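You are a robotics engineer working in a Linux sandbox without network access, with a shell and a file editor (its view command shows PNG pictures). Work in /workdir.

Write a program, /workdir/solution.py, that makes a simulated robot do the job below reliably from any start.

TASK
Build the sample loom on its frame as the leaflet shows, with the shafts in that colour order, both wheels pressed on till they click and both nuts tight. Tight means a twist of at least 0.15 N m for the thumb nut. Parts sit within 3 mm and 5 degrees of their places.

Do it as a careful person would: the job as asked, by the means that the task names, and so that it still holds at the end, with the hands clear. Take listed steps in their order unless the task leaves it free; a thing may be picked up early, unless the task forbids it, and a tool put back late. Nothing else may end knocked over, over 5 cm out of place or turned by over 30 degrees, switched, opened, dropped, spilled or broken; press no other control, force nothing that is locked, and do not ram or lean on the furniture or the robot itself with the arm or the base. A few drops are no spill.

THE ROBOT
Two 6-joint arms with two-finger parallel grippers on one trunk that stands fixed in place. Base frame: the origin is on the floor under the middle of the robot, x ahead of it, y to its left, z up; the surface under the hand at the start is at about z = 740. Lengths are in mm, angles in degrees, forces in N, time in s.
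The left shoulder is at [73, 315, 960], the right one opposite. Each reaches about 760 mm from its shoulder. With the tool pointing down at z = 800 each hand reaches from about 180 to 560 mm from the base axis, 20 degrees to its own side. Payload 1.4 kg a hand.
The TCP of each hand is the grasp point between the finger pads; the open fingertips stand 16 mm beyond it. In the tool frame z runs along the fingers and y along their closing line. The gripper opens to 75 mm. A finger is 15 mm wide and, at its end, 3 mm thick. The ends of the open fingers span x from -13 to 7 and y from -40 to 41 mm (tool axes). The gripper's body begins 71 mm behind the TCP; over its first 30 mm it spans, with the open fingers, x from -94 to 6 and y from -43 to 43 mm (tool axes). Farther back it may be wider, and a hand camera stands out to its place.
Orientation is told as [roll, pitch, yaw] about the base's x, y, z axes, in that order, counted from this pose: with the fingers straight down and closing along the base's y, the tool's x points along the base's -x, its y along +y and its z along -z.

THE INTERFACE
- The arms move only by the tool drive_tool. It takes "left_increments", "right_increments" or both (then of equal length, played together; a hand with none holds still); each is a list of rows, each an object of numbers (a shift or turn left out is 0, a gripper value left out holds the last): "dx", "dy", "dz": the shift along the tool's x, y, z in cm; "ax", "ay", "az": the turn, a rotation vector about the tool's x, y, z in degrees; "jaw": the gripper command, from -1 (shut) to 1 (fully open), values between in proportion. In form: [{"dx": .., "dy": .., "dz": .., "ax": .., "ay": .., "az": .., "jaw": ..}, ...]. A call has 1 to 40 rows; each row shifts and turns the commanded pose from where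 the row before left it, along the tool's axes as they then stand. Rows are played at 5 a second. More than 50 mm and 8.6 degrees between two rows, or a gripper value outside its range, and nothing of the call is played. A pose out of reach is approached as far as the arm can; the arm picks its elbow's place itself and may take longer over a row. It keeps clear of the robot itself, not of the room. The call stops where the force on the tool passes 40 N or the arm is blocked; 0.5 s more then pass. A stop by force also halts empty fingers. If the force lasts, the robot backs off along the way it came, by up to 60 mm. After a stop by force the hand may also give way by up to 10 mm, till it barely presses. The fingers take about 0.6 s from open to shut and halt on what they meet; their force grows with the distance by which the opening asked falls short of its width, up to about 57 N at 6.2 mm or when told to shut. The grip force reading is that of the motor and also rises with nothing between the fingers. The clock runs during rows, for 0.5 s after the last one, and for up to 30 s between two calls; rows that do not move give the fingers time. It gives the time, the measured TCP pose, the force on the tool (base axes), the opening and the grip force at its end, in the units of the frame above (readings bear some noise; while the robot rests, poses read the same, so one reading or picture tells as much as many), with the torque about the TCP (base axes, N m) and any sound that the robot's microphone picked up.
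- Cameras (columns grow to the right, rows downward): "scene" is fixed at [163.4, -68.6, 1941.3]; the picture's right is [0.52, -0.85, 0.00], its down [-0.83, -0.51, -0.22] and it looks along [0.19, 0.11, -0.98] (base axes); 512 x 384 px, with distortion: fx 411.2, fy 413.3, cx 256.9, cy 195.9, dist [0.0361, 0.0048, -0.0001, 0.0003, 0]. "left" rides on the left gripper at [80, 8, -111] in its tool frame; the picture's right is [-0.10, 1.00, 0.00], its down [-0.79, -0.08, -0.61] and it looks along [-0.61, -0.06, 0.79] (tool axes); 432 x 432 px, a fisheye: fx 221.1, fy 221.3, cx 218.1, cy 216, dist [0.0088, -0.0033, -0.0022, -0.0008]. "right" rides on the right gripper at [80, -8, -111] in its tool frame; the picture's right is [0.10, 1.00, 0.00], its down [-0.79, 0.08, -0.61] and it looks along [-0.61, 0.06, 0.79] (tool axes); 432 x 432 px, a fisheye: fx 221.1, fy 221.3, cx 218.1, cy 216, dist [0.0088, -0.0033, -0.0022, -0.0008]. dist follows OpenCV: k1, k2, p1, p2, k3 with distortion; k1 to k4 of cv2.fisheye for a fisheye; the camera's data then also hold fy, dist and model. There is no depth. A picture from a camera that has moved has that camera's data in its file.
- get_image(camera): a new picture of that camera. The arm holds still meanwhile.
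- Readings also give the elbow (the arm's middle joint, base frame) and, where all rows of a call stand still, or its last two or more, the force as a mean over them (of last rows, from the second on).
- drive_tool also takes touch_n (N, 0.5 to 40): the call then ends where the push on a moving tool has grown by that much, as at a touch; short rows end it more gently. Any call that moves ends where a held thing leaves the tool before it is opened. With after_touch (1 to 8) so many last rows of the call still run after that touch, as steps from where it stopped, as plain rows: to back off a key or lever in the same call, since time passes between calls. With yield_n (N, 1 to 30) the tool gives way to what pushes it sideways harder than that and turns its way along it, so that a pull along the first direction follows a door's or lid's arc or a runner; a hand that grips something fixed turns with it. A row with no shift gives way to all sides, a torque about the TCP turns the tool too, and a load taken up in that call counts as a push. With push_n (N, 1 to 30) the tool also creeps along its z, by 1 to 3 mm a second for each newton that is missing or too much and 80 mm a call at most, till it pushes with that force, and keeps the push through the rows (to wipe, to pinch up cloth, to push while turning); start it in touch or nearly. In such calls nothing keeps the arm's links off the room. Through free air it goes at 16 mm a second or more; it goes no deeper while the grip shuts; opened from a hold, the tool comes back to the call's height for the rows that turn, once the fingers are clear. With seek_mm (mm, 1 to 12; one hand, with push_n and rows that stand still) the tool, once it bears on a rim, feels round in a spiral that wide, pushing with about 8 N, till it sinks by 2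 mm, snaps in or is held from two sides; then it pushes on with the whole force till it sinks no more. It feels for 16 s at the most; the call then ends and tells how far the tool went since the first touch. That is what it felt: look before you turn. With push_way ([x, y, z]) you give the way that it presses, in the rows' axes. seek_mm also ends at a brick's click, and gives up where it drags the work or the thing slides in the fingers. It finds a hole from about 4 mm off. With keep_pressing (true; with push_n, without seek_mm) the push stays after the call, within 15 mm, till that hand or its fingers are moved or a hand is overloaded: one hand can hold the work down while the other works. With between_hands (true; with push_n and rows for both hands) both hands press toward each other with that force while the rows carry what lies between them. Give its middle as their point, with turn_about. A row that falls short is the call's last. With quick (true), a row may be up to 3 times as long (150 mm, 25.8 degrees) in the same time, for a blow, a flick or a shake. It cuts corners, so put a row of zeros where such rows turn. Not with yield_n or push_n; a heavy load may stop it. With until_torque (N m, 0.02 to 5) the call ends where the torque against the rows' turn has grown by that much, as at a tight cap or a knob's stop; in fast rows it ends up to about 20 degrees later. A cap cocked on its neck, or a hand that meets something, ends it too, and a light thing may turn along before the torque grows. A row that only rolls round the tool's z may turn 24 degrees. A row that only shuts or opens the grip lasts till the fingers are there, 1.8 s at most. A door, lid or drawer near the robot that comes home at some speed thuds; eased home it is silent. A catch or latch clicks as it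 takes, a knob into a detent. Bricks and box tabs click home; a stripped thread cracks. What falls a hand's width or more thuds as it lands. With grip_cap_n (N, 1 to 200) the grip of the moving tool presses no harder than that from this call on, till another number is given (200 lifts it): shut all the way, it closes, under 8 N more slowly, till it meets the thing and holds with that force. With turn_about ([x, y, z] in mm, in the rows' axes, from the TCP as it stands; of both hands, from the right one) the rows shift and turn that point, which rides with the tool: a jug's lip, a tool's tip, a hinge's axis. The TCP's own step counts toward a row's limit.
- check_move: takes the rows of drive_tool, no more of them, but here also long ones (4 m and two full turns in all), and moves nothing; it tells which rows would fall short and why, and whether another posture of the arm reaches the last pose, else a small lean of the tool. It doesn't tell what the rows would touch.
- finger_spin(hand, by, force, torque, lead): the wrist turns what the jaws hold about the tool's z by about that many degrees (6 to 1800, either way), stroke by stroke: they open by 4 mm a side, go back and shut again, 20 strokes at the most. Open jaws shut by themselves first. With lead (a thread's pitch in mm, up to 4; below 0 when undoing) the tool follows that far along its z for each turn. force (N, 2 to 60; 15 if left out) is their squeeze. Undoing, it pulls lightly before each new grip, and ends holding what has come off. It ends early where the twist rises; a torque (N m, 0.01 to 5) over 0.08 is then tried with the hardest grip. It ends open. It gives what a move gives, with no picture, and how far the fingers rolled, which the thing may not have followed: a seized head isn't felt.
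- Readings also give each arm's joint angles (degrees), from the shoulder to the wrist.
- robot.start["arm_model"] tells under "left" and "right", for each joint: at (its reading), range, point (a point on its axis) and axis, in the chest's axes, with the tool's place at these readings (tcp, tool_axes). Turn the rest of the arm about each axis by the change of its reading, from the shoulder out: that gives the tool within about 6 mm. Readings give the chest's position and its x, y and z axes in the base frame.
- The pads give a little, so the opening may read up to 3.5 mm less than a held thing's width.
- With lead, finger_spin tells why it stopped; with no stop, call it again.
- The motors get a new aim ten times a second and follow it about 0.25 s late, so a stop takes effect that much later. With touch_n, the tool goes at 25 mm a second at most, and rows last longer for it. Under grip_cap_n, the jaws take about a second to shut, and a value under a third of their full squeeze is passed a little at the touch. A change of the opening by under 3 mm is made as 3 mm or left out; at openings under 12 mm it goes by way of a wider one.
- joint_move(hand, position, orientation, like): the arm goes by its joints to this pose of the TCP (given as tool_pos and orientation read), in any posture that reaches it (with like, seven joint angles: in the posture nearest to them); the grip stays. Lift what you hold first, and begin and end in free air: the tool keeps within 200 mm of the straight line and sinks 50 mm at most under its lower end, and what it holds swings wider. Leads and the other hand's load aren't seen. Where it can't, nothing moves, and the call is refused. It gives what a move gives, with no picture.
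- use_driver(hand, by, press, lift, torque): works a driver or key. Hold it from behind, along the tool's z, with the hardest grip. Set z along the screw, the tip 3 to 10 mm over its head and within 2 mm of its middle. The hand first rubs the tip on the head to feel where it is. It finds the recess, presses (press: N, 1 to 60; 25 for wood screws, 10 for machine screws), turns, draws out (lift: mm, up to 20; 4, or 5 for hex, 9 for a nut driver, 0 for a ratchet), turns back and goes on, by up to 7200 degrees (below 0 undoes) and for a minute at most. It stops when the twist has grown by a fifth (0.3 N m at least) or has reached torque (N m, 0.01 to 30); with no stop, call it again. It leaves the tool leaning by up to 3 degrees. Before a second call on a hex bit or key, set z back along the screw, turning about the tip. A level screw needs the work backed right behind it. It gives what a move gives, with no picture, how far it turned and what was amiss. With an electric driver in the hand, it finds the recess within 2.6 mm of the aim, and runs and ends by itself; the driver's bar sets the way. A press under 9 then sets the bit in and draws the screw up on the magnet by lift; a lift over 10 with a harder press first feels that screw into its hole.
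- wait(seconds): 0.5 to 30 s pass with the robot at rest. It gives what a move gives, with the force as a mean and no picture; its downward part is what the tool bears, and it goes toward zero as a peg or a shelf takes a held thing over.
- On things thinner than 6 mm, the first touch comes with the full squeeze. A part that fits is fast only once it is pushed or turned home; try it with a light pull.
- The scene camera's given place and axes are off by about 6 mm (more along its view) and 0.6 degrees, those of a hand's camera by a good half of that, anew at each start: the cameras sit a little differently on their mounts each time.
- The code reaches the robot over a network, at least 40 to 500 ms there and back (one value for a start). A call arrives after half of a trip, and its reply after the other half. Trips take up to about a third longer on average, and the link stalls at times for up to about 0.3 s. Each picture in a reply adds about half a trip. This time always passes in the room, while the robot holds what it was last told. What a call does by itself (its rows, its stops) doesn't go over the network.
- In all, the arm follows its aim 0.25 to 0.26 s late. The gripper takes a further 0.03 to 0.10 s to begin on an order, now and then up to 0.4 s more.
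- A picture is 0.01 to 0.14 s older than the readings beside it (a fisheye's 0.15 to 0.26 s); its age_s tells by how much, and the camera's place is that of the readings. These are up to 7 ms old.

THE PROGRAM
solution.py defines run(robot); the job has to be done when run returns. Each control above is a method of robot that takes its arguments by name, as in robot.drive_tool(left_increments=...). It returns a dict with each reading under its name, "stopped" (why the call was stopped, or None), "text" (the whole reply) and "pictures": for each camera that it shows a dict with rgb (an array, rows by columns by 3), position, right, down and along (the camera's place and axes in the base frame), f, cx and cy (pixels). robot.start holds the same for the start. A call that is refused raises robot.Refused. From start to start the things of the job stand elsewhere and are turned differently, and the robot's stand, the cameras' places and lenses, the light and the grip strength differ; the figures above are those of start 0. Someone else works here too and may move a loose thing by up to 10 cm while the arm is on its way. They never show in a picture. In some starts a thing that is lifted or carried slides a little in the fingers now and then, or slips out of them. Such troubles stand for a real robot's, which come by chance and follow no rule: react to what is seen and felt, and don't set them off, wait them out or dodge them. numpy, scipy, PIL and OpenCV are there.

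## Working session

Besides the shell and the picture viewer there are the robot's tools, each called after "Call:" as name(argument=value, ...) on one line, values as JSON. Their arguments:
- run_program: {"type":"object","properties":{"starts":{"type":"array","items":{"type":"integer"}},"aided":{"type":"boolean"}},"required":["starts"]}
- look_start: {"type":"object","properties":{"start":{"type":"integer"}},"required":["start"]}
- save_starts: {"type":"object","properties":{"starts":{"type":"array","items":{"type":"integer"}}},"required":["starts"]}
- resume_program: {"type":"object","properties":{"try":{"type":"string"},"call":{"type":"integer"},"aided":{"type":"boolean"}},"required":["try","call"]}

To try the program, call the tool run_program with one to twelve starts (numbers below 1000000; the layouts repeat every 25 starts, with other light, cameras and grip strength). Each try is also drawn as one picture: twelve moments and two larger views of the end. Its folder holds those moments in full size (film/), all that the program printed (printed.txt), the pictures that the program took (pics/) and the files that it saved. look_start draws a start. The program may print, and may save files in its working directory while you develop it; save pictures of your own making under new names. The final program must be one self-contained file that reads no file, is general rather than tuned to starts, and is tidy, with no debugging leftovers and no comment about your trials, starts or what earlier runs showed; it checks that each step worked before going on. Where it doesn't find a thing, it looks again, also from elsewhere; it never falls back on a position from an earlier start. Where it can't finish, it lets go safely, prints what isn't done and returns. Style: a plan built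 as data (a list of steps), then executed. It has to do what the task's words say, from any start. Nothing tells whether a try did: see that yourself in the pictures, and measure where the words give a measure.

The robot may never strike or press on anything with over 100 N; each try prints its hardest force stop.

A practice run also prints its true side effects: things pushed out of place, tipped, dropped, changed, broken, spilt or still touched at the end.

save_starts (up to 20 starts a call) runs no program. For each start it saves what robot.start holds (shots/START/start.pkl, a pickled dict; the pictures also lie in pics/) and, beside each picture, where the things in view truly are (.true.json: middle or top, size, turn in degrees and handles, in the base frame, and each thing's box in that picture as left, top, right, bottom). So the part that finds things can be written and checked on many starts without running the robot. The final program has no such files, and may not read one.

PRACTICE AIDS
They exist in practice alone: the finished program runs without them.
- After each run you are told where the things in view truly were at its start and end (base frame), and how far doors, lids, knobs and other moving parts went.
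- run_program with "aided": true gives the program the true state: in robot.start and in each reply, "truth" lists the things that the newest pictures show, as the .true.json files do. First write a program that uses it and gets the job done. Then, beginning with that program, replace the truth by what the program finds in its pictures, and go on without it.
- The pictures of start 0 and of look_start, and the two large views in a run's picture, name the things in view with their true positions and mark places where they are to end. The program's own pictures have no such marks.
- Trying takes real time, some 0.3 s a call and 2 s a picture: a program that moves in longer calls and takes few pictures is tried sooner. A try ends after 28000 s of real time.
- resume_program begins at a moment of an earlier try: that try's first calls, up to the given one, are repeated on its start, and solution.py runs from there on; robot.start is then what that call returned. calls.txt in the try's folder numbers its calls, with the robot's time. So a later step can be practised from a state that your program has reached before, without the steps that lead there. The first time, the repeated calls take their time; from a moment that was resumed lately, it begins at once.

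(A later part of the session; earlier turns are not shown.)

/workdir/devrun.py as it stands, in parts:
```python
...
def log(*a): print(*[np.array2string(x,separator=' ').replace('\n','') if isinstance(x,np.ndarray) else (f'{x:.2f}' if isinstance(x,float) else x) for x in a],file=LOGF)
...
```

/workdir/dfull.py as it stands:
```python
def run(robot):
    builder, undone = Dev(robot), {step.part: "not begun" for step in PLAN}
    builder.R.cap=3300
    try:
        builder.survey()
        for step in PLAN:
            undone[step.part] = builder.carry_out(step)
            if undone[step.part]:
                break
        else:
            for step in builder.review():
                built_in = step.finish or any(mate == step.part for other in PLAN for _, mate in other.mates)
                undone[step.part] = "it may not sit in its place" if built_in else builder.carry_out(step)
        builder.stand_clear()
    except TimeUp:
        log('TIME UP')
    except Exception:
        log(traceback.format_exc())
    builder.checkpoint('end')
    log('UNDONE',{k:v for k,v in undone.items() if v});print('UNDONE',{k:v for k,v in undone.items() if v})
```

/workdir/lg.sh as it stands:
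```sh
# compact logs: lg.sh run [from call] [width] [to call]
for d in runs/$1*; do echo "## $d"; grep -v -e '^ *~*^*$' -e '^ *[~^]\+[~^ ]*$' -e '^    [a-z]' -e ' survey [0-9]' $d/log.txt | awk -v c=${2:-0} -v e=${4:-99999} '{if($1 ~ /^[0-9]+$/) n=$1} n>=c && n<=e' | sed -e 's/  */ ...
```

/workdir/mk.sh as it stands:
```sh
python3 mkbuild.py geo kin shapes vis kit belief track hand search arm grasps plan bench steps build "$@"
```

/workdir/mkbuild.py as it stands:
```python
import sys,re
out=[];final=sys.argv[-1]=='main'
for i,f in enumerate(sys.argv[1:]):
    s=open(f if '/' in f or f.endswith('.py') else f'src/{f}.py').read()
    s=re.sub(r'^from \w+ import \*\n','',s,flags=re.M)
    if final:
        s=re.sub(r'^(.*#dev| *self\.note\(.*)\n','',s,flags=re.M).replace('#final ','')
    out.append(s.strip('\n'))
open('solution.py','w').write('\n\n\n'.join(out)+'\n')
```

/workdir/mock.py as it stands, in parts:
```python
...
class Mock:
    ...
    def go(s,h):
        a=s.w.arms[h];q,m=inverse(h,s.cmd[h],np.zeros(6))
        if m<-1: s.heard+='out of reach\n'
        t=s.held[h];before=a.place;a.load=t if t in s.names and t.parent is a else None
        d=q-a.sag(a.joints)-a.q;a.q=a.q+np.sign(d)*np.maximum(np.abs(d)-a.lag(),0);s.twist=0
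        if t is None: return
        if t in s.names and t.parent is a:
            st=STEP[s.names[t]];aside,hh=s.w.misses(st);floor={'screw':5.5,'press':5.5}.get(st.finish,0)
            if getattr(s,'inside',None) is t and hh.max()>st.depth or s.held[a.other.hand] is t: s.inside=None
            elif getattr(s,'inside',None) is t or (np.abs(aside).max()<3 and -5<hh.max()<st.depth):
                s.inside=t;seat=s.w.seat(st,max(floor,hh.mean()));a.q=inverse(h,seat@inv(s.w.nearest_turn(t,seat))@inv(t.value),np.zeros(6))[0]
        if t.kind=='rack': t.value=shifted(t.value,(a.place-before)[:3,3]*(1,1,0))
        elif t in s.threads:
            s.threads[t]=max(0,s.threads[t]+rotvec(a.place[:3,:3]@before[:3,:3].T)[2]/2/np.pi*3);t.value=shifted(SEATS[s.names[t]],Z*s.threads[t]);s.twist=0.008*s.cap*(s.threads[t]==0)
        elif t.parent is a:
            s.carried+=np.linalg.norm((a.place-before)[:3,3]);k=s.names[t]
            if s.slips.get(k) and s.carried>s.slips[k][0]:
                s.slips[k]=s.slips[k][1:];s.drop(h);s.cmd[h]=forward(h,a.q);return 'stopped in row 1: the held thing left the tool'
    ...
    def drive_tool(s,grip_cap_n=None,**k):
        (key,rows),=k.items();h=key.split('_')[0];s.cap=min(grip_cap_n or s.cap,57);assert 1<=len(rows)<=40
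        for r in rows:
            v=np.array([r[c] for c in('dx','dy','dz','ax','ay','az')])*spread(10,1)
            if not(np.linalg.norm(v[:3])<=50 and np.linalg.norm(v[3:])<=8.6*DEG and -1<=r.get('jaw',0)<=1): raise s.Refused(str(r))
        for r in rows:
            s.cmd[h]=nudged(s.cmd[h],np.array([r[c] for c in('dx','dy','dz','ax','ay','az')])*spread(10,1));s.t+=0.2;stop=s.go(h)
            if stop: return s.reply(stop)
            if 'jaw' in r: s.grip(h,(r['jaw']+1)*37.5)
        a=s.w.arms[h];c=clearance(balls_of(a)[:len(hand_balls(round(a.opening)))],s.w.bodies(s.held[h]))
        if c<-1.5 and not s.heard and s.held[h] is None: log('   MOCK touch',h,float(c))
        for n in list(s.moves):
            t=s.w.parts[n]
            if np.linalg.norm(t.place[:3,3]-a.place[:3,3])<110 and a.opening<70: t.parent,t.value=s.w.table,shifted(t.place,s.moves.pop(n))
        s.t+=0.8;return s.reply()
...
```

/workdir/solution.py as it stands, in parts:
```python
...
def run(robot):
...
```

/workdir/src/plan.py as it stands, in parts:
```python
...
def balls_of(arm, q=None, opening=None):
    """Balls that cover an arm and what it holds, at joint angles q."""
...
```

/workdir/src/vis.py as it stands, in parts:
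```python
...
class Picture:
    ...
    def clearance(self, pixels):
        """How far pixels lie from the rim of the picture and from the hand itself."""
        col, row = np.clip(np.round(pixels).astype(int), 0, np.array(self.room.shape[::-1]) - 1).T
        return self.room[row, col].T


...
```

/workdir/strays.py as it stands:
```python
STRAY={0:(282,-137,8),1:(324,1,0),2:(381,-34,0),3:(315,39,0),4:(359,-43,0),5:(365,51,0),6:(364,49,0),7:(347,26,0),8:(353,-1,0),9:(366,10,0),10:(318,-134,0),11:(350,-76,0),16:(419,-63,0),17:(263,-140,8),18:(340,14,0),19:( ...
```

```bash
cd /workdir && sh lg.sh m_a 236 120 275 | grep -v MOCK | head -30; sed -i "s/a.q=inverse(h,seat@inv(s.w.nearest_turn(t,seat))@inv(t.value),np.zeros(6))\[0\]/a.q=a.reading_at(a.solve(seat@inv(s.w.nearest_turn(t,seat))@inv(t.value))[0])/; s/floor={'screw':5.5,'press':5.5}/floor={'screw':5.5,'press':3}/; s/(s.threads\[t\]==0)/(s.threads[t]<0.02)/" mock.py; cat src/hand.py src/belief.py
```

```text
## runs/m_a
 236 466s look nut 1 share 0.90 seen 50 
 236 466s nut at [[-0 -0.1 0 ]] [2.6]
 239 474s stroke 14 20 0.00 26.50 0.00 [2 7.3 -6 7.3 3.8 3 ]
 243 484s stroke 14 20 0.00 26.50 0.00 [2 7.3 -6 7.3 3.8 3 ]
 247 494s stroke 14 20 0.16 26.50 0.00 [2 7.3 -6 7.3 3.8 3 ]
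 >> jump right [0 0 0]
 251 498s look nut 1 share 0.92 seen 55 
 251 498s nut at [[-0 -0 0]] [0]
 254 504s stroke 4 46 0.00 27.00 0.00 [2 6.6 -6 8.3 3 3 ]
 258 513s stroke 14 20 0.16 26.50 0.00 [2 7.3 -6 7.3 3.8 3 ]
 261 515s look nut 1 share 0.90 seen 55 
 261 515s nut at [[0.1 -0 0 ]] [0]
 264 522s stroke 4 46 0.00 27.00 0.00 [2 6.6 -6 8.3 3 3 ]
 268 531s stroke 14 20 0.16 26.50 0.00 [2 7.3 -6 7.3 3.8 3 ]
 >> jump right [0 0 0]
 272 534s look nut 1 share 0.89 seen 55 
 272 534s nut at [[0.1 -0 0 ]] [0.1]
 275 541s stroke 4 46 0.00 27.00 0.00 [2 6.6 -6 8.3 3 3 ]
from track import *

# ---------------------------------------------------------------- the shape of the hand (tool axes)
FINGER_SECTIONS = np.array([(16, -9, 5.5, 3), (-12, -33, 5.5, 7.5), (-30, -50, 6.5, 14), (-46, -69, 7.5, 23), (-55, -92, 9, 27), (-72, -92, 9, 27)])


def finger_points(opening, step):
    """Points all over both fingers, from their sections (z, lowest x, highest x, thickness)."""
    points = []
    for z in np.union1d(np.linspace(16, -72, int(88 / step) + 1), [-55]):
        low, high, thick = (np.interp(-z, -FINGER_SECTIONS[:, 0], FINGER_SECTIONS[:, i]) for i in (1, 2, 3))
        points += [(x, y, z) for x in np.linspace(low, high, int((high - low) / step) + 2) for y in (0, thick)]
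    one = np.array(points) + Y * opening / 2
    return one, one * (1, -1, 1)


HAND_BALLS = np.array([(x, y, -84, 15) for x in np.linspace(-82, -3, 5) for y in np.linspace(-29, 29, 4)]
                      + [(-44, 0, z, 31) for z in (-112, -132, -152, -175)] + [(x, 0, -126, 11) for x in (-5, 12, 29, 46, 63)]
                      + [(88, y, -121, 19) for y in both(8)], float)
TABLE = Shape([box("table", (150, 1500), both(1500), (0, TABLE_Z))], 500)
STAND = Shape([box("black", (-200, 161), both(485), (0, 878)), box("black", (-200, 133), both(375), (878, 908)),
               box("black", (-100, 0), both(45), (895, 2000))] + [box("black", (0, 125), (s * 245, s * 355), (895, 1005)) for s in both(1)], 500)


def as_balls(points, radius=0.0):
    return np.c_[points, np.full(len(points), radius)]


def moved_balls(t, balls):
    return np.c_[apply(t, balls[:, :3]), balls[:, 3]]


@functools.lru_cache(maxsize=None)
def hand_balls(opening, step=8):
    return np.vstack([as_balls(np.vstack(finger_points(opening, step))), HAND_BALLS])


LINK_BALLS = {1: as_balls(np.linspace((0, 0, 140), (0, 0, UPPER_ARM), 4), 42), 2: as_balls(np.linspace((30, 0, 50), (215, 0, 60), 6), 38),
              3: np.array([(0, -14, 0, 32), (0, 14, 0, 32), (30, 0, 20, 35), (WRIST, 0, 45, 37), (WRIST, 0, 72, 37)], float)}


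def arm_balls(hand, q, opening):
    """Balls (x, y, z, radius) that cover the hand and the links."""
    links = link_poses(hand, q)
    return np.vstack([moved_balls(links[-1], hand_balls(round(opening)))] + [moved_balls(links[k], b) for k, b in LINK_BALLS.items()])


def clearance(balls, bodies, enough=30.0):
    """The least gap between the balls and the bodies (shape, pose); no more than enough."""
    least = enough
    for shape, place in bodies:
        local = apply(inv(place), balls[:, :3])
        near = np.maximum(shape.bounds[0] - local, local - shape.bounds[1]).max(1) - balls[:, 3] < least
        if near.any():
            least = min(least, (shape.distance(local[near]) - balls[near, 3]).min())
    return least


def gap_between(a, b, enough=30.0):
    """The least gap between two sets of balls; no more than enough."""
    for _ in range(2):
        low, high = (b[:, :3] - b[:, 3:]).min(0) - enough, (b[:, :3] + b[:, 3:]).max(0) + enough
        a, b = b, a[((a[:, :3] + a[:, 3:] > low) & (a[:, :3] - a[:, 3:] < high)).all(1)]
        if not len(b):
            return enough
    return min(enough, (cdist(a[:, :3], b[:, :3]) - a[:, 3:] - b[:, 3]).min())


def outline_mask(picture, outlines, margin=3):
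    mask = np.zeros(picture.rgb.shape[:2], np.uint8)
    for points in outlines:
        if (points[:, 2] > 0).any():
            cv2.fillConvexPoly(mask, cv2.convexHull(np.round(picture.project(points[points[:, 2] > 0])).astype(np.int32)), 1)
    return cv2.dilate(mask, np.ones((2 * margin + 1,) * 2)) > 0


def own_hand_mask(picture, arm):
    palm = np.array([(x, y, z) for x in (-92, 7) for y in np.linspace(-48, 48, 9) for z in (-68, -110)])
    return outline_mask(picture, [apply(inv(arm.camera.value), points) for points in (*finger_points(arm.opening, 15), palm)])


def hands_mask(picture, arm):
    """The pixels in an arm's camera that its own hand and the other arm take up."""
    other, to_camera = arm.other, inv(arm.camera.place)
    fingers = [apply(to_camera @ other.place, points[part]) for points in finger_points(other.opening, 8)
               for part in (points[:, 2] > -17, points[:, 2] < -7)]
    balls = moved_balls(to_camera, arm_balls(other.hand, other.joints, 0))
    outlines = [ball[:3] + ball[3] * unit(np.mgrid[-1:2, -1:2, -1:2].reshape(3, -1).T) for ball in balls[balls[:, 3] > 0]]
    return own_hand_mask(picture, arm) | outline_mask(picture, fingers, 0) | outline_mask(picture, outlines)
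from kin import *
from vis import *
from kit import *

# ---------------------------------------------------------------- where things are, and how well that is known
def spread(shift, turn):
    """Standard deviations of a twist, from mm and degrees."""
    return np.r_[np.broadcast_to(shift, 3), np.broadcast_to(turn, 3) * DEG]


def adjoint(t):
    out = np.kron(np.eye(2), t[:3, :3])
    out[:3, 3:] = np.cross(t[:3, 3], t[:3, :3].T).T
    return out


class Belief:
    """One Gaussian over the errors of both arms and the poses of all things."""

    def __init__(self):
        self.cov = np.zeros((0, 0))
        self.members = []

    def enrol(self, member, sigma):
        start = len(self.cov)
        self.cov = np.pad(self.cov, (0, len(sigma)))
        slot = slice(start, len(self.cov))
        self.cov[slot, slot] = np.diag(sigma ** 2)
        self.members.append(member)
        return slot

    def correct(self, step):
        for member in self.members:
            member.correct(step[member.slot])

    def learn(self, gain, information):
        cov = self.cov - gain @ (np.eye(len(information)) - np.linalg.inv(information)) @ gain.T
        self.cov = (cov + cov.T) / 2

    def save(self):
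        return self.cov.copy(), [member.value.copy() for member in self.members]

    def restore(self, saved):
        self.cov = saved[0].copy()
        for member, value in zip(self.members, saved[1]):
            member.value = value.copy()

    def fade(self, slot, kept, sigma):
        self.cov[slot] *= kept
        self.cov[:, slot] *= kept
        self.cov[slot, slot] += np.diag(sigma ** 2)


class Thing:
    """A rigid thing whose pose (value) is counted from a parent: a fixture, an arm, or None for the room."""

    def __init__(self, belief, kind, shape, parent, place, sigma):
        self.belief, self.kind, self.shape, self.parent, self.value = belief, kind, shape, parent, place
        self.slot = belief.enrol(self, sigma)

    @property
    def place(self):
        return self.value if self.parent is None else self.parent.place @ self.value

    def correct(self, step):
        self.value = nudged(self.value, step)

    def sensitivity(self):
        """The thing's twist, in its own axes, for each error in the belief."""
        out = np.zeros((6, len(self.belief.cov))) if self.parent is None else adjoint(inv(self.value)) @ self.parent.sensitivity()
        out[:, self.slot] += np.eye(6)
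        return out

    def relative_to(self, other):
        local = inv(other.place) @ self.place
        return local, self.sensitivity() - adjoint(inv(local)) @ other.sensitivity()

    def put(self, parent, place, sigma, axes=np.eye(4)):
        self.parent, self.value = parent, place
        self.belief.fade(self.slot, 0, np.zeros(6))
        self.loosen(sigma, axes)

    def loosen(self, sigma, axes=np.eye(4)):
        """Add doubt; sigma holds for the given axes on the thing."""
        root = adjoint(axes) * sigma
        self.belief.cov[self.slot, self.slot] += root @ root.T


class ArmModel:
    """An arm's true tool pose: the read joint angles plus fixed offsets, sag under load, backlash and a drifting slack."""
    USUAL = np.array([[0] * 6, [0, 0.05, 0.045, 0.26, 0.42, 0], [-0.1, 0, 0, 0, -0.07, 0], [0] * 6]) * DEG
    DOUBT = np.array([[0.6, 0.8, 0.8, 1.2, 2.0, 5.0], [0.01, 0.025, 0.04, 0.12, 0.25, 0.1],
                      [0.05, 0.01, 0.01, 0.03, 0.05, 0.04], [0.07, 0.06, 0.07, 0.14, 0.15, 0.15]]) * DEG
    MASSES = np.array([(0, 0, 0, 0), (1.3, 0, 0, 132), (0.95, 130, 0, 55), (0.45, 60, 0, 30), (0.35, 20, 0, 0), (0.75, 75, 0, -10)])

    def __init__(self, belief, hand):
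        self.belief, self.hand, self.value = belief, hand, self.USUAL.ravel()
        self.slot = belief.enrol(self, self.DOUBT.ravel())
        self.q, self.play_state, self.opening, self.cached = np.zeros(6), np.zeros(6), 75.0, (None, None)
        s = SIDE[hand]
        axes = np.array([[0.0975 * s, 0.9953, 0], [-0.787, 0.077 * s, -0.6122], [-0.6093, 0.0597 * s, 0.7907]])
        mount = pose((80.3, -7.85 * s, -110.2), Rotation.from_matrix(axes.T).as_matrix())
        self.camera = Thing(belief, "camera", None, self, mount, spread((2.5, 2.5, 5.5), 0.4))

    def correct(self, step):
        self.value = self.value + step

    def take_reading(self, reply):
        """Joint angles, sharpened by the tool pose that is read with them."""
        hand, q = self.hand, np.delete(reply[self.hand + "_joint angles"], 2) * DEG
        turn = Rotation.from_euler("xyz", reply[hand + "_orientation"], degrees=True).as_matrix() @ POINTING_DOWN
        tool, weight = forward(hand, q), 1 / spread(0.1, 0.04)
        error = np.r_[reply[hand + "_tool_pos"] - tool[:3, 3], rotvec(turn @ tool[:3, :3].T)]
        system = np.vstack([jacobian(hand, q) * weight[:, None], np.eye(6) / (0.04 * DEG)])
        q = q + np.linalg.lstsq(system, np.r_[error * weight, np.zeros(6)], rcond=None)[0]
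        self.slacken(np.exp(-np.linalg.norm(q - self.q) / (25 * DEG)))
        self.play_state = np.clip(self.play_state + (q - self.q) / (0.11 * DEG), -1, 1)
        self.q, self.opening = q, reply[hand + "_gripper_width"]

    def slacken(self, kept):
        self.value = self.value * np.repeat([1, 1, 1, kept], 6)
        self.belief.fade(slice(self.slot.stop - 6, self.slot.stop), kept, self.DOUBT[3] * np.sqrt(1 - kept ** 2))

    def doubt(self, times):
        self.belief.fade(slice(self.slot.stop - 6, self.slot.stop), 1.0, self.DOUBT[3] * times)

    def burden(self, q):
        """The torque (N m) of the arm's own weight on each joint."""
        links, s = np.array(link_poses(self.hand, q)[:6]), SIDE[self.hand]
        axes = np.einsum("nij,nj->ni", links[:, :3, :3], [Z * s, Y, Y, Y, -Z * s, X * s])
        levers = (np.einsum("nij,nj->ni", links[:, :3, :3], self.MASSES[:, 1:]) + links[:, :3, 3]) - links[:, None, :3, 3]
        moments = (np.triu(np.tile(self.MASSES[:, 0], (6, 1)))[..., None] * levers).sum(1) * 9.81e-3
        return moments[:, 0] * axes[:, 1] - moments[:, 1] * axes[:, 0]

    def error_terms(self, q):
        return np.c_[np.eye(6), np.diag(self.burden(q)), np.diag(self.play_state), np.eye(6)]

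    @property
    def joints(self):
        """The true joint angles."""
        key = self.q.tobytes(), self.value.tobytes()
        if self.cached[0] != key:
            self.cached = key, self.q + self.error_terms(self.q) @ self.value
        return self.cached[1]

    @property
    def place(self):
        return forward(self.hand, self.joints)

    def sensitivity(self):
        out = np.zeros((6, len(self.belief.cov)))
        out[:, self.slot] = np.kron(np.eye(2), self.place[:3, :3].T) @ jacobian(self.hand, self.joints) @ self.error_terms(self.q)
        return out

    def solve(self, tool):
        return inverse(self.hand, tool, self.value[:6])

    def reading_at(self, joints):
        return joints - self.error_terms(joints) @ self.value
```

```bash
cd /workdir && export OMP_NUM_THREADS=1 OPENBLAS_NUM_THREADS=1
( timeout 280 python3 mock.py a 3 2 4 > /tmp/ma.txt 2>&1;  timeout 200 python3 mock.py c 2 13 15 >> /tmp/ma.txt 2>&1 ) &
(time timeout 400 python3 mock.py b 9 6 13 > /tmp/mb.txt 2>&1) 2>/tmp/tb.txt &
wait; cat /tmp/ma.txt /tmp/mb.txt /tmp/tb.txt; grep -h "RESULT\|TROUBLE\|MOCK\|amiss\|END\|slid" runs/m_a/log.txt runs/m_c/log.txt runs/m_b/log.txt | cut -c1-150 | uniq -c
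```

```text
real	1m39.636s
user	1m38.401s
sys	0m0.351s
      1   48    87s TROUBLE there is too little room round it
      1   60   107s TROUBLE there is too little room round it
      1 RESULT front wheel None true [[0. 0. 0.]] [0.]
      1 RESULT back wheel None true [[0. 0. 0.]] [0.]
      1 END rack [284. 240. 740.]
      1 RESULT right nut None true [[0. 0. 0.]] [0.]
      1  126   263s slid [-98.  -0.  -0.] [-97.8  -4.4   0.1  -0.   -0.    0.1]
      2    MOCK touch left -2.88
      1    MOCK touch left -2.91
      1  234   469s slid [97.8  0.6 -0. ] [ 0.3  1.2  0.1 -0.   0.   0.1]
      1 RESULT left nut None true [[0. 0. 0.]] [0.]
      1 END rack [333.7 223.3 740. ]
      1 RESULT left post None true [[0. 0. 0.] [0. 0. 0.]] [0. 0.]
      1 RESULT right post None true [[0. 0. 0.] [0. 0. 0.]] [0. 0.]
      1 RESULT blue shaft None true [[0. 0. 0.] [0. 0. 0.]] [0. 0.]
      1 RESULT green shaft None true [[0. 0. 0.] [0. 0. 0.]] [0. 0.]
      1 RESULT yellow shaft None true [[0. 0. 0.] [0. 0. 0.]] [0. 0.]
      1 RESULT red shaft None true [[0. 0. 0.] [0. 0. 0.]] [0. 0.]
      1 RESULT castle top None true [[0. 0. 0.] [0. 0. 0.]] [0. 0.]
      1 END rack [294. 177. 740.]
```

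```bash
cd /workdir && sh lg.sh m_a 25 200 90 | grep -v "jump" | head -50; sh lg.sh m_c 126 170 175 | grep -v jump | head -40
```

```text
## runs/m_a
 28 49s look wheel 2 share 0.95 seen 57 
 28 49s at [[0.1 0 0.1]] [20.6]
 29 53s entered [[0.1 0 0.4]] [4.4]
 30 54s glided [[0.1 0 0.4]] [2.9]
 31 60s worked 3.00 [[0.1 0 0.4]] [2.9]
 32 65s worked 4.00 [[0.1 0 0.4]] [2.9]
 35 66s look wheel 2 share 0.96 seen 42 
 35 66s at [[0.2 0 0.4]] [2.9]
 41 72s look wheel 2 share 0.94 seen 76 
 41 72s seated? [[0 0 0.2]] [5.6] 76.72 0.94
 41 72s chain right c=1.4 p=[8 12 15] z=[0.7 0 -0.7] y=[0.2 1 0.2] |
 48 87s look wheel 1 share 0.88 seen 30 WIDE
 48 87s TROUBLE there is too little room round it
 55 98s look wheel 1 share 0.97 seen 43 
 55 98s seated? [[-0.1 0 -0.1]] [6.1] 43.19 0.97
 55 98s chain right c=2.1 p=[8 12 15] z=[0.7 0 -0.7] y=[0.2 1 0.2] |
 60 107s look wheel 1 share 0.87 seen 31 WIDE
 60 107s TROUBLE there is too little room round it
 66 114s look wheel 1 share 0.92 seen 30 
 66 114s seated? [[0.1 0 -0.1]] [6] 30.82 0.92
 66 114s chain right c=2.2 p=[6 9 26] z=[0.3 0.2 -0.9] y=[0.1 1 0.2] |
 69 117s look wheel 1 share 0.96 seen 23 WIDE
 72 121s look wheel 1 share 0.94 seen 29 
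 73 126s closing [-0 -0.1 -0 -0 -0 0 ] [-0 0 -0 -0 -0 -0]
 >> drive_tool heard: snap
 >> drive_tool heard: snap
 74 127s pinch 43.00 0.00
 74 127s pinch 43.00 0.00
 74 127s pinch 43.00 0.00
RESULT front wheel None true [[0 0 0]] [0]
=== back wheel call 76 t 130 real 28 cpu 29
 76 130s chain right c=5.7 p=[-0 -11 6] z=[0 0.6 -0.8] y=[-1 0 -0] |
 83 140s look wheel 1 share 0.91 seen 16 
 86 144s look wheel 1 share 0.00 seen 0 WIDE
 87 149s closing [-0 0 -0 0 -0 0] [-0 0 -0 -0 -0 0]
## runs/m_c
 126 263s slid [-98 -0 -0] [-97.8 -4.4 0.1 -0 -0 0.1]
 126 263s chain left c=6.3 p=[-8 2 19] z=[0.7 -0.2 -0.7] y=[0.3 1 0 ] |
 134 275s look nut 1 share 0.95 seen 69 
 137 280s look nut 1 share 0.95 seen 65 
 138 285s closing [0.4 -0.1 0 0 0 -0 ] [-0 0 -0 -0 0 0]
 142 290s look nut 1 share 0.90 seen 27 
 142 290s chain left c=0.0 p=[-8 2 18] z=[0.7 -0.2 -0.7] y=[0.3 1 -0 ] |
 148 298s look nut 1 share 0.91 seen 26 
 154 307s look nut 2 share 0.91 seen 41 
 154 307s at [[-0.2 0.1]] [19.1]
 155 311s entered [[-0.1 0.2 0 ]] [5.6]
 156 317s worked 3.00 [[-0.1 0.2 0 ]] [5.6]
 159 318s look nut 2 share 0.85 seen 35 
 159 318s at [[0 0.1]] [5.6]
 164 331s sweep left 104 [0.7 0.1 -0.7]
 171 341s look nut 1 share 0.95 seen 71 
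 171 341s nut at [[-0.3 -0 0 ]] [6.2]
 MOCK touch left -2.88
 174 348s stroke 4 0 0.00 42.00 0.00 [-2 6.9 -6 8.3 -3 -3 ]
 MOCK touch left -2.88
```

```bash
cd /workdir && for d in runs/033*; do echo $d; awk '/^=== front wheel/{p=1} /^=== back beam/{p=0} p' $d/log.txt | grep "seated\|pinch\|TROUBLE\|heard\|===" | cut -c1-110 | sed 's/  */ /g'; done | head -90; sh lg.sh m_c 171 170 240 | grep -B1 -A1 MOCK | head -20
```

```text
runs/033_start26
=== front wheel call 192 t 437 real 576 cpu 53 joi 2/2/2 dri 94/340/376 wai 41/61/59 get 55/90/0
 275 657s seated? [[0.4 0. 1.1]] [1.4] 70.09 0.76
 293 709s pinch 50.80 16.40
 >> drive_tool heard: snap
 294 710s pinch 49.70 26.80
 294 710s pinch 49.70 26.80
=== back wheel call 296 t 715 real 1042 cpu 83 joi 2/2/2 dri 161/697/634 wai 55/88/79 get 78/137/0
 357 854s seated? [[ 0.6 0. -0.2]] [0.8] 63.89 0.77
 363 869s TROUBLE it is not where it was
 393 953s TROUBLE did not find it
 411 1018s TROUBLE it is not where it was
 452 1146s TROUBLE did not find it
 455 1159s TROUBLE found no way to hold it that reaches its place
 455 1159s TROUBLE found no way to hold it that reaches its place
 455 1159s TROUBLE found no way to hold it that reaches its place
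 455 1159s TROUBLE found no way to hold it that reaches its place
runs/033_start27
=== front wheel call 126 t 268 real 372 cpu 46 joi 2/2/2 dri 61/200/230 wai 28/41/35 get 35/52/0
 149 350s TROUBLE the right hand does not hold it (opening 0 mm)
 200 513s TROUBLE did not find it
 242 652s TROUBLE it is not where it was
 285 794s TROUBLE it is not where it was
 346 924s seated? [[-0.2 0. 0.8]] [1.5] 64.12 0.73
 >> drive_tool heard: snap
 358 961s pinch 48.60 17.40
 358 961s pinch 48.60 17.40
 358 961s pinch 48.60 17.40
=== back wheel call 360 t 965 real 1325 cpu 220 joi 2/2/2 dri 195/807/870 wai 73/104/92 get 90/144/0
 365 976s TROUBLE it is not where it was
 405 1106s TROUBLE did not find it
 443 1245s TROUBLE found no way to hold it that reaches its place
 443 1245s TROUBLE found no way to hold it that reaches its place
 443 1245s TROUBLE found no way to hold it that reaches its place
 443 1245s TROUBLE found no way to hold it that reaches its place
 443 1245s TROUBLE found no way to hold it that reaches its place
 443 1245s TROUBLE found no way to hold it that reaches its place
runs/033_start29
=== front wheel call 154 t 423 real 662 cpu 187 joi 2/1/2 dri 68/309/381 wai 38/48/40 get 46/55/0
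 198 511s seated? [[-0.6 0. 0.8]] [1.2] 64.36 0.71
 >> drive_tool heard: snap
 209 539s pinch 48.00 19.30
 209 539s pinch 48.00 19.30
 209 539s pinch 48.00 19.30
=== back wheel call 211 t 543 real 852 cpu 215 joi 2/1/2 dri 101/435/490 wai 48/62/51 get 60/73/0
 257 622s seated? [[ 0.6 0. -0. ]] [1.4] 69.25 0.69
 >> drive_tool heard: snap
 269 653s pinch 49.10 19.70
 269 653s pinch 49.10 19.70
 269 653s pinch 49.10 19.70
runs/033_start30
=== front wheel call 155 t 317 real 449 cpu 55 joi 2/2/2 dri 71/242/270 wai 35/50/44 get 47/67/0
 247 538s seated? [[-0. 0. -0.3]] [2.1] 43.84 0.76
 272 607s pinch 48.60 16.40
 >> drive_tool heard: snap
 273 608s pinch 47.30 28.80
 273 608s pinch 47.30 28.80
=== back wheel call 275 t 613 real 949 cpu 109 joi 2/2/2 dri 136/586/537 wai 57/90/74 get 80/121/0
 326 712s seated? [[-0.2 0. 0.1]] [0.5] 66.97 0.76
 >> drive_tool heard: snap
 339 746s pinch 49.10 15.90
 339 746s pinch 49.10 15.90
 339 746s pinch 49.10 15.90
runs/033_start32
=== front wheel call 148 t 295 real 400 cpu 57 joi 3/3/3 dri 72/222/252 wai 33/42/39 get 40/53/0
 278 583s seated? [[ 0.2 0. -0.1]] [1.6] 34.85 0.76
 291 617s pinch 49.60 16.10
 >> drive_tool heard: snap
 292 618s pinch 48.80 26.80
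 292 618s pinch 48.80 26.80
=== back wheel call 294 t 623 real 1028 cpu 131 joi 3/3/3 dri 143/630/540 wai 64/98/79 get 84/120/0
 340 720s seated? [[-0.3 0. 0.5]] [1.1] 70.76 0.71
 353 753s pinch 49.50 16.60
 >> drive_tool heard: snap
 354 754s pinch 48.10 26.90
 354 754s pinch 48.10 26.90
runs/033_start38
=== front wheel call 132 t 261 real 362 cpu 45 joi 2/2/2 dri 64/204/225 wai 29/36/34 get 37/49/0
 181 367s seated? [[-0.4 0. 0.7]] [1.4] 71.81 0.68
 195 405s pinch 49.60 16.00
 >> drive_tool heard: snap
 196 406s pinch 48.50 25.70
 196 406s pinch 48.50 25.70
 197 408s TROUBLE the right arm was stopped: out of reach
=== back wheel call 200 t 413 real 583 cpu 73 joi 3/2/3 dri 104/340/363 wai 40/50/47 get 53/70/0
 250 503s seated? [[ 1. 0. -1.1]] [0.5] 66.65 0.54
 264 540s pinch 49.40 16.00
 >> drive_tool heard: snap
 265 540s pinch 48.20 26.60
 265 540s pinch 48.20 26.60
 171 341s nut at [[-0.3 -0 0 ]] [6.2]
 MOCK touch left -2.88
 174 348s stroke 4 0 0.00 42.00 0.00 [-2 6.9 -6 8.3 -3 -3 ]
 MOCK touch left -2.88
 178 356s stroke 13 20 0.00 26.50 0.00 [-2 7.5 -6 7.3 -3.8 -3 ]
--
 216 435s stroke 4 46 0.37 26.50 0.00 [-2 6.9 -6 8.3 -3 -3 ]
 MOCK touch left -2.91
 223 446s look rack 1 share 0.87 seen 184 
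```

```bash
cd /workdir && python3 - <<'E'
s=open('mock.py').read()
s=s.replace("log('   MOCK touch',h,float(c))","log('   MOCK touch',h,float(c),[s.names.get(t,t.kind) for t in s.w.scene if clearance(balls_of(a),[(t.shape,t.place)])<-1],float(a.opening))")
open('mock.py','w').write(s)
E
export OMP_NUM_THREADS=1 OPENBLAS_NUM_THREADS=1
timeout 200 python3 mock.py c 2 14 15 & timeout 200 python3 mock.py d 11 14 15; wait;  grep -B1 -A1 MOCK runs/m_c/log.txt runs/m_d/log.txt | cut -c1-150 | head -40; grep -n "nut" src/kit.py
```

```text
runs/m_c/log.txt-  84   162s nut at [[ 0.  -0.3  0. ]] [6.2]
runs/m_c/log.txt:   MOCK touch left -3.20 ['castle top'] 42.00
runs/m_c/log.txt-  87   168s    stroke 4 0 0.00 42.00 0.00 [-2.   6.9 -6.   8.3 -3.  -3. ]
runs/m_c/log.txt:   MOCK touch left -3.20 ['castle top'] 42.00
runs/m_c/log.txt-  91   177s    stroke 13 20 0.00 27.00 0.00 [-2.   7.5 -6.   7.3 -3.8 -3. ]
--
runs/m_c/log.txt- 129   256s    stroke 4 46 0.37 26.50 0.00 [-2.   6.9 -6.   8.3 -3.  -3. ]
runs/m_c/log.txt:   MOCK touch left -3.10 ['castle top'] 42.00
runs/m_c/log.txt- 136   266s look rack 1 share 0.90 seen 192 
--
runs/m_d/log.txt-  72   127s nut at [[ 0.1 -0.2  0. ]] [6.1]
runs/m_d/log.txt:   MOCK touch right -1.74 ['castle top'] 42.00
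runs/m_d/log.txt-  75   134s    stroke 4 0 0.00 42.00 0.00 [ 2.   6.6 -6.   8.3  3.   3. ]
runs/m_d/log.txt:   MOCK touch right -1.74 ['castle top'] 42.00
runs/m_d/log.txt-  79   143s    stroke 14 20 0.00 26.50 0.00 [ 2.   7.3 -6.   7.3  3.8  3. ]
76:        "nut": [rod("brass", 2, (0, 0), 13.85, (7, 16)), rod("brass", 2, (0, 0), 6.8, (0, 7)), rod("hole", 2, (0, 0), 3.3, (-0.1, 16.1))],
83:    return {kind: Shape(parts, 2.5 if kind == "nut" else 5.0) for kind, parts in solids.items()}
96:    "right nut": ("nut", "rack", yawed(183, -140, 8)), "left nut": ("nut", "rack", yawed(263, -140, 8))}
```

```bash
cd /workdir && export OMP_NUM_THREADS=1 OPENBLAS_NUM_THREADS=1; sh mk.sh main && python3 -c "
import ast,sys
src=open('solution.py').read();t=ast.parse(src);print(len(src.splitlines()),'lines', max(map(len,src.splitlines())))
import solution" && grep -n "note\|#dev\|#final" solution.py; head -30 solution.py; free -m; cat > /tmp/rss.py <<'E'
import resource,subprocess,sys
subprocess.run('timeout 100 python3 mock.py e 9 0 1',shell=True)
print(resource.getrusage(resource.RUSAGE_CHILDREN).ru_maxrss/1024)
E
python3 /tmp/rss.py; cat src/track.py src/search.py
```

```text
2465 lines 154
"""Builds the sample loom with two arms, steering by the hand cameras against a model of the kit."""
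import collections
import contextlib
import functools
import itertools
import re

import cv2
import numpy as np
from scipy.spatial.distance import cdist
from scipy.spatial.transform import Rotation

# ---------------------------------------------------------------- rigid poses (mm, radians inside)
DEG = np.pi / 180
X, Y, Z = np.eye(3)
POINTING_DOWN = np.diag([-1.0, 1.0, -1.0])


def rot(vector):
    return cv2.Rodrigues(np.asarray(vector, float))[0]


def rotvec(matrix):
    return Rotation.from_matrix(matrix).as_rotvec()


def pose(position=(0, 0, 0), turn=None):
    out = np.eye(4)
    out[:3, 3] = position
    if turn is not None:
               total        used        free      shared  buff/cache   available
Mem:            3984         418        3246          13         575        3566
Swap:              0           0           0
233.4609375
from belief import *

# ---------------------------------------------------------------- correcting the belief from a picture
EDGE_SIGMA, NO_MATCH, SAMPLES_PER_FACT = 0.45, 0.03, 5.0
PICTURE_NOISE = spread(0.12, 0.05)


def soft_match(offsets, suits, now, sigma):
    """The pull (px) of nearby colour steps on each edge sample, and how far it is to be trusted."""
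    error = offsets - now[:, None]
    weight = suits * np.exp(-0.5 * (error / sigma[:, None]) ** 2)
    total = weight.sum(1)
    return (weight * error).sum(1) / (total + 1e-9), total / (total + NO_MATCH)


def match_score(offsets, suits, now, sigma):
    return np.log1p((suits * np.exp(-0.5 * ((offsets - now[:, None]) / sigma) ** 2)).sum(1) / (3 * NO_MATCH)).sum()


def settle(rows, base, offsets, suits, z, width):
    """Anneal the unit Gaussian z so that the edges, shifted by base + rows z, lie on colour steps."""
    for k in range(int(np.log(max(width.max(), 1) / EDGE_SIGMA) / 0.35) + 3):
        sigma = np.hypot(EDGE_SIGMA, width * 0.7 ** k)
        pull, trust = soft_match(offsets, suits, base + rows @ z, sigma)
        weight = trust / sigma ** 2 / SAMPLES_PER_FACT
        information = np.eye(len(z)) + rows.T @ (rows * weight[:, None])
        z = z + np.linalg.solve(information, 1.3 * rows.T @ (weight * pull) - z)
    score = match_score(offsets, suits, base + rows @ z, 0.7) / SAMPLES_PER_FACT - z @ z / 2
    return score, z, information, trust


def promising(rows, base, offsets, suits, reach, rng, count=3):
    """Likely values of z, bred from random draws that are scored against the colour steps."""
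    some = rng.permutation(len(rows))[:350]
    grid = np.arange(-reach - 4, reach + 4.1, 0.5)
    draws = rng.normal(size=(2500, rows.shape[1]))
    for sigma, scatter in ((2.5, 0.35), (1.8, 0.2), (1.3, 0.1), (1.0, 0)):
        bumps = suits[some, :, None] * np.exp(-0.5 * ((grid - offsets[some, :, None]) / sigma) ** 2)
        table = np.log1p(bumps.sum(1) / (3 * NO_MATCH))
        cells = np.clip((base[some] + draws @ rows[some].T - grid[0]) * 2 + 0.5, 0, len(grid) - 1).astype(int)
        score = table[np.arange(len(some)), cells].sum(1) * len(rows) / len(some) / SAMPLES_PER_FACT - (draws ** 2).sum(1) / 4
        best = draws[np.argsort(-score)[:40]]
        draws = np.vstack([best, np.repeat(best, 25, 0) + scatter * rng.normal(size=(1000, rows.shape[1]))])
    picked = [best[0]]
    for z in best:
        if len(picked) < count and min(np.abs(rows @ (z - other)).mean() for other in picked) > 1.0:
            picked.append(z)
    return picked


def edge_biases(picture, edges):
    """Shifts (px) that many edges may share: the outlines of a material look swollen, or light bleeds into dark."""
    own = edges["who"] == edges["body"][:, None]
    outward = (own[:, 0] * 1.0 - own[:, 1]) * np.hypot(0.15, 0.22 * picture.focal[0] / edges["range"])
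    material = np.where(own[:, 0], *edges["material"].T)
    return np.c_[outward[:, None] * (material[:, None] == np.unique(material)), 0.15 * np.tanh(3 * edges["step"][:, 0])]


def linearised(belief, picture, camera, scene, wanted):
    """The wanted things' edges, their shifts (px) for each error in the belief and for a unit Gaussian z, and the errors for z."""
    edges = visible_edges(picture, camera.place, [(t.shape, t.place) for t in scene], [scene.index(t) for t in wanted])
    gradient, links = np.zeros((len(edges["body"]), 6 * len(wanted))), []
    for i, thing in enumerate(wanted):
        local, link = thing.relative_to(camera)
        pick = edges["body"] == scene.index(thing)
        gradient[pick, 6 * i:6 * i + 6] = edge_rows(picture, local, edges, pick)
        links.append(link)
    links = np.vstack(links)
    root = np.linalg.cholesky(links @ belief.cov @ links.T + np.diag(np.tile(PICTURE_NOISE, len(wanted)) ** 2))
    biases = edge_biases(picture, edges)
    gain = np.pad(np.linalg.solve(root, links @ belief.cov).T, ((0, 0), (0, biases.shape[1])))
    return edges, gradient @ links, np.c_[gradient @ root, biases], gain


def boldness(edges):
    """How surely each edge sample should show."""
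    strength = (edges["step"] ** 2 * (1, 3, 3)).sum(1)
    return np.maximum(strength / (strength + 0.35 ** 2), 0.15)


Fit = collections.namedtuple("Fit", "seen share each")


def track(belief, picture, camera, scene, wanted, need=0.4):
    """Fit the wanted things to a picture; the belief is kept as it was if less than need of their edges are found."""
    saved, done, rng = belief.save(), np.zeros(len(belief.cov)), np.random.default_rng(0)
    for attempt in range(4):
        edges, shifts, rows, gain = linearised(belief, picture, camera, scene, wanted)
        if len(rows) < 8:
            belief.restore(saved)
            return Fit(0, 0.0, {})
        base = -shifts @ done
        if attempt == 0:
            width = np.linalg.norm(rows, axis=1)
            reach = int(np.clip(3 * np.percentile(width, 85), 4, 26))
            offsets, suits = edge_candidates(picture, edges, reach, 3 + reach // 6)
            starts = [(np.zeros(rows.shape[1]), np.minimum(width, 4))]
            if reach > 4:
                starts += [(z, np.minimum(width, 1.5)) for z in promising(rows, base, offsets, suits, reach, rng)]
        else:
            offsets, suits = edge_candidates(picture, edges, 5, 3)
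            z = np.linalg.solve(np.eye(rows.shape[1]) + 4 * rows.T @ rows, -4 * rows.T @ base)
            starts = [(z, np.full(len(rows), min(1.2, 0.4 * moved)))]
        _, z, information, trust = max((settle(rows, base, offsets, suits, *start) for start in starts), key=lambda fit: fit[0])
        belief.correct(gain @ z - done)
        done, moved = gain @ z, np.percentile(np.abs(base + rows @ z), 90)
        if moved < 1.5:
            break
    on_edge, readable = lies_on_edge(picture, edges, base + rows @ z)
    found = (np.clip(NO_MATCH * trust / (1 - trust) / 0.2, 0, 1) + on_edge) / 2
    seen, hits = (np.bincount(edges["body"], boldness(edges) * readable * weight, len(scene)) for weight in (1, found))
    fit = Fit(seen.sum(), hits.sum() / (seen.sum() + 1e-9), {thing: Fit(n, k / n, {}) for thing, n, k in zip(scene, seen, hits) if n > 0})
    if fit.share < need:
        belief.restore(saved)
    else:
        belief.learn(gain, information)
    picture.fits.append((edges, found, base + rows @ z))  #dev
    return fit
from hand import *

# ---------------------------------------------------------------- looking for a thing over a wide area
def outline_scores(picture, camera, edges, points, shifts):
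    """How well the picture shows these edge samples (at points in the room) when moved by each shift."""
    pixels = picture.project(apply(inv(camera), points + shifts[:, None]))
    sides = np.stack([picture.sample(picture.coarse, pixels + s * edges["normal"]) for s in both(2.2)], 2)
    step = sides[:, :, 1] - sides[:, :, 0]
    strength = (step * step * (1, 3, 3)).sum(2)
    own = edges["who"] >= 0
    misfit = ((((sides - edges["look"]) / (0.7, 0.16, 0.2)) ** 2).sum(3) * own).sum(2) / np.maximum(own.sum(1), 1)
    in_view = picture.clearance(pixels) > 2
    return (in_view * strength / (strength + 0.25 ** 2) / (1 + (misfit / 4) ** 2)).sum(1) / np.maximum(in_view.sum(1), 0.7 * len(points))


def likely_places(picture, camera, root, group, stances, region):
    """Places for root, with its group, best first, from stances (poses over the origin) shifted within the region (table axes)."""
    found, rng, cell = [], np.random.default_rng(0), 90.0
    kept = root.parent, root.value
    fine = np.stack(np.meshgrid(*[np.arange(-cell / 2, cell / 2, 5.0)] * 2, [0]), -1).reshape(-1, 3)
    for x in np.arange(region[0][0], region[0][1], cell) + cell / 2:
        for y in np.arange(region[1][0], region[1][1], cell) + cell / 2:
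            for stance in stances:
                root.parent, root.value = None, shifted(stance, (x, y, 0))
                bodies = [(t.shape, t.place) for t in group]
                edges = visible_edges(picture, camera, bodies, range(len(group)), 4.0, clip=False)
                some = rng.permutation(len(edges["body"]))[:110]
                if len(some) >= 8:
                    edges = {name: values[some] for name, values in edges.items()}
                    points = np.array([apply(bodies[b][1], p) for b, p in zip(edges["body"], edges["point"])])
                    scores = outline_scores(picture, camera, edges, points, fine)
                    found += [(scores[i], shifted(root.value, fine[i])) for i in np.argsort(-scores)[:6]]
    root.parent, root.value = kept
    corners = []
    for score, place in sorted(found, key=lambda f: -f[0]):
        if all(np.abs(apply(place, root.shape.bounds) - other).max() > 12 for other in corners):
            corners.append(apply(place, root.shape.bounds))
            yield place


def search(belief, picture, camera, scene, table, root, group, stances, region, sigma, need):
    """Put root on the table where the picture shows it best, give or take sigma. Gives the fit if it is good enough, else None."""
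    before, parent, best = belief.save(), root.parent, (0, None)
    others = [(thing.shape, thing.place) for thing in scene if thing not in group and thing.kind not in ("tray", "rack")]

    def vacant(place):
        return clearance(moved_balls(place, np.vstack([as_balls(root.shape.skin, -4), as_balls(root.shape.core, -1)])), others) > 0

    places = likely_places(picture, inv(table.value) @ camera.place, root, group, stances, region)
    for place in itertools.islice((p for p in places if vacant(table.value @ p)), 6):
        root.put(table, place, sigma, pose(turn=place[:3, :3].T))
        fit = track(belief, picture, camera, scene, group, need)
        share = fit.share * fit.seen / (fit.seen + 3)
        if share > best[0] and vacant(root.place):
            best = share, belief.save(), fit
        belief.restore(before)
    picture.share = best[0]  #dev
    if best[0] < need:
        root.parent = parent
        return None
    belief.restore(best[1])
    return best[2]
```

```bash
cd /workdir && sed -i 's/cap=3300/cap=3200/' dfull.py && sh mk.sh devrun.py dfull.py && python3 -c "import solution" && rm -rf src_034 && cp -r src src_034 && rm -rf runs/m_* && df -h /workdir | tail -1
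```

```text
/dev/vda        252G  9.3G   72G  12% /
```

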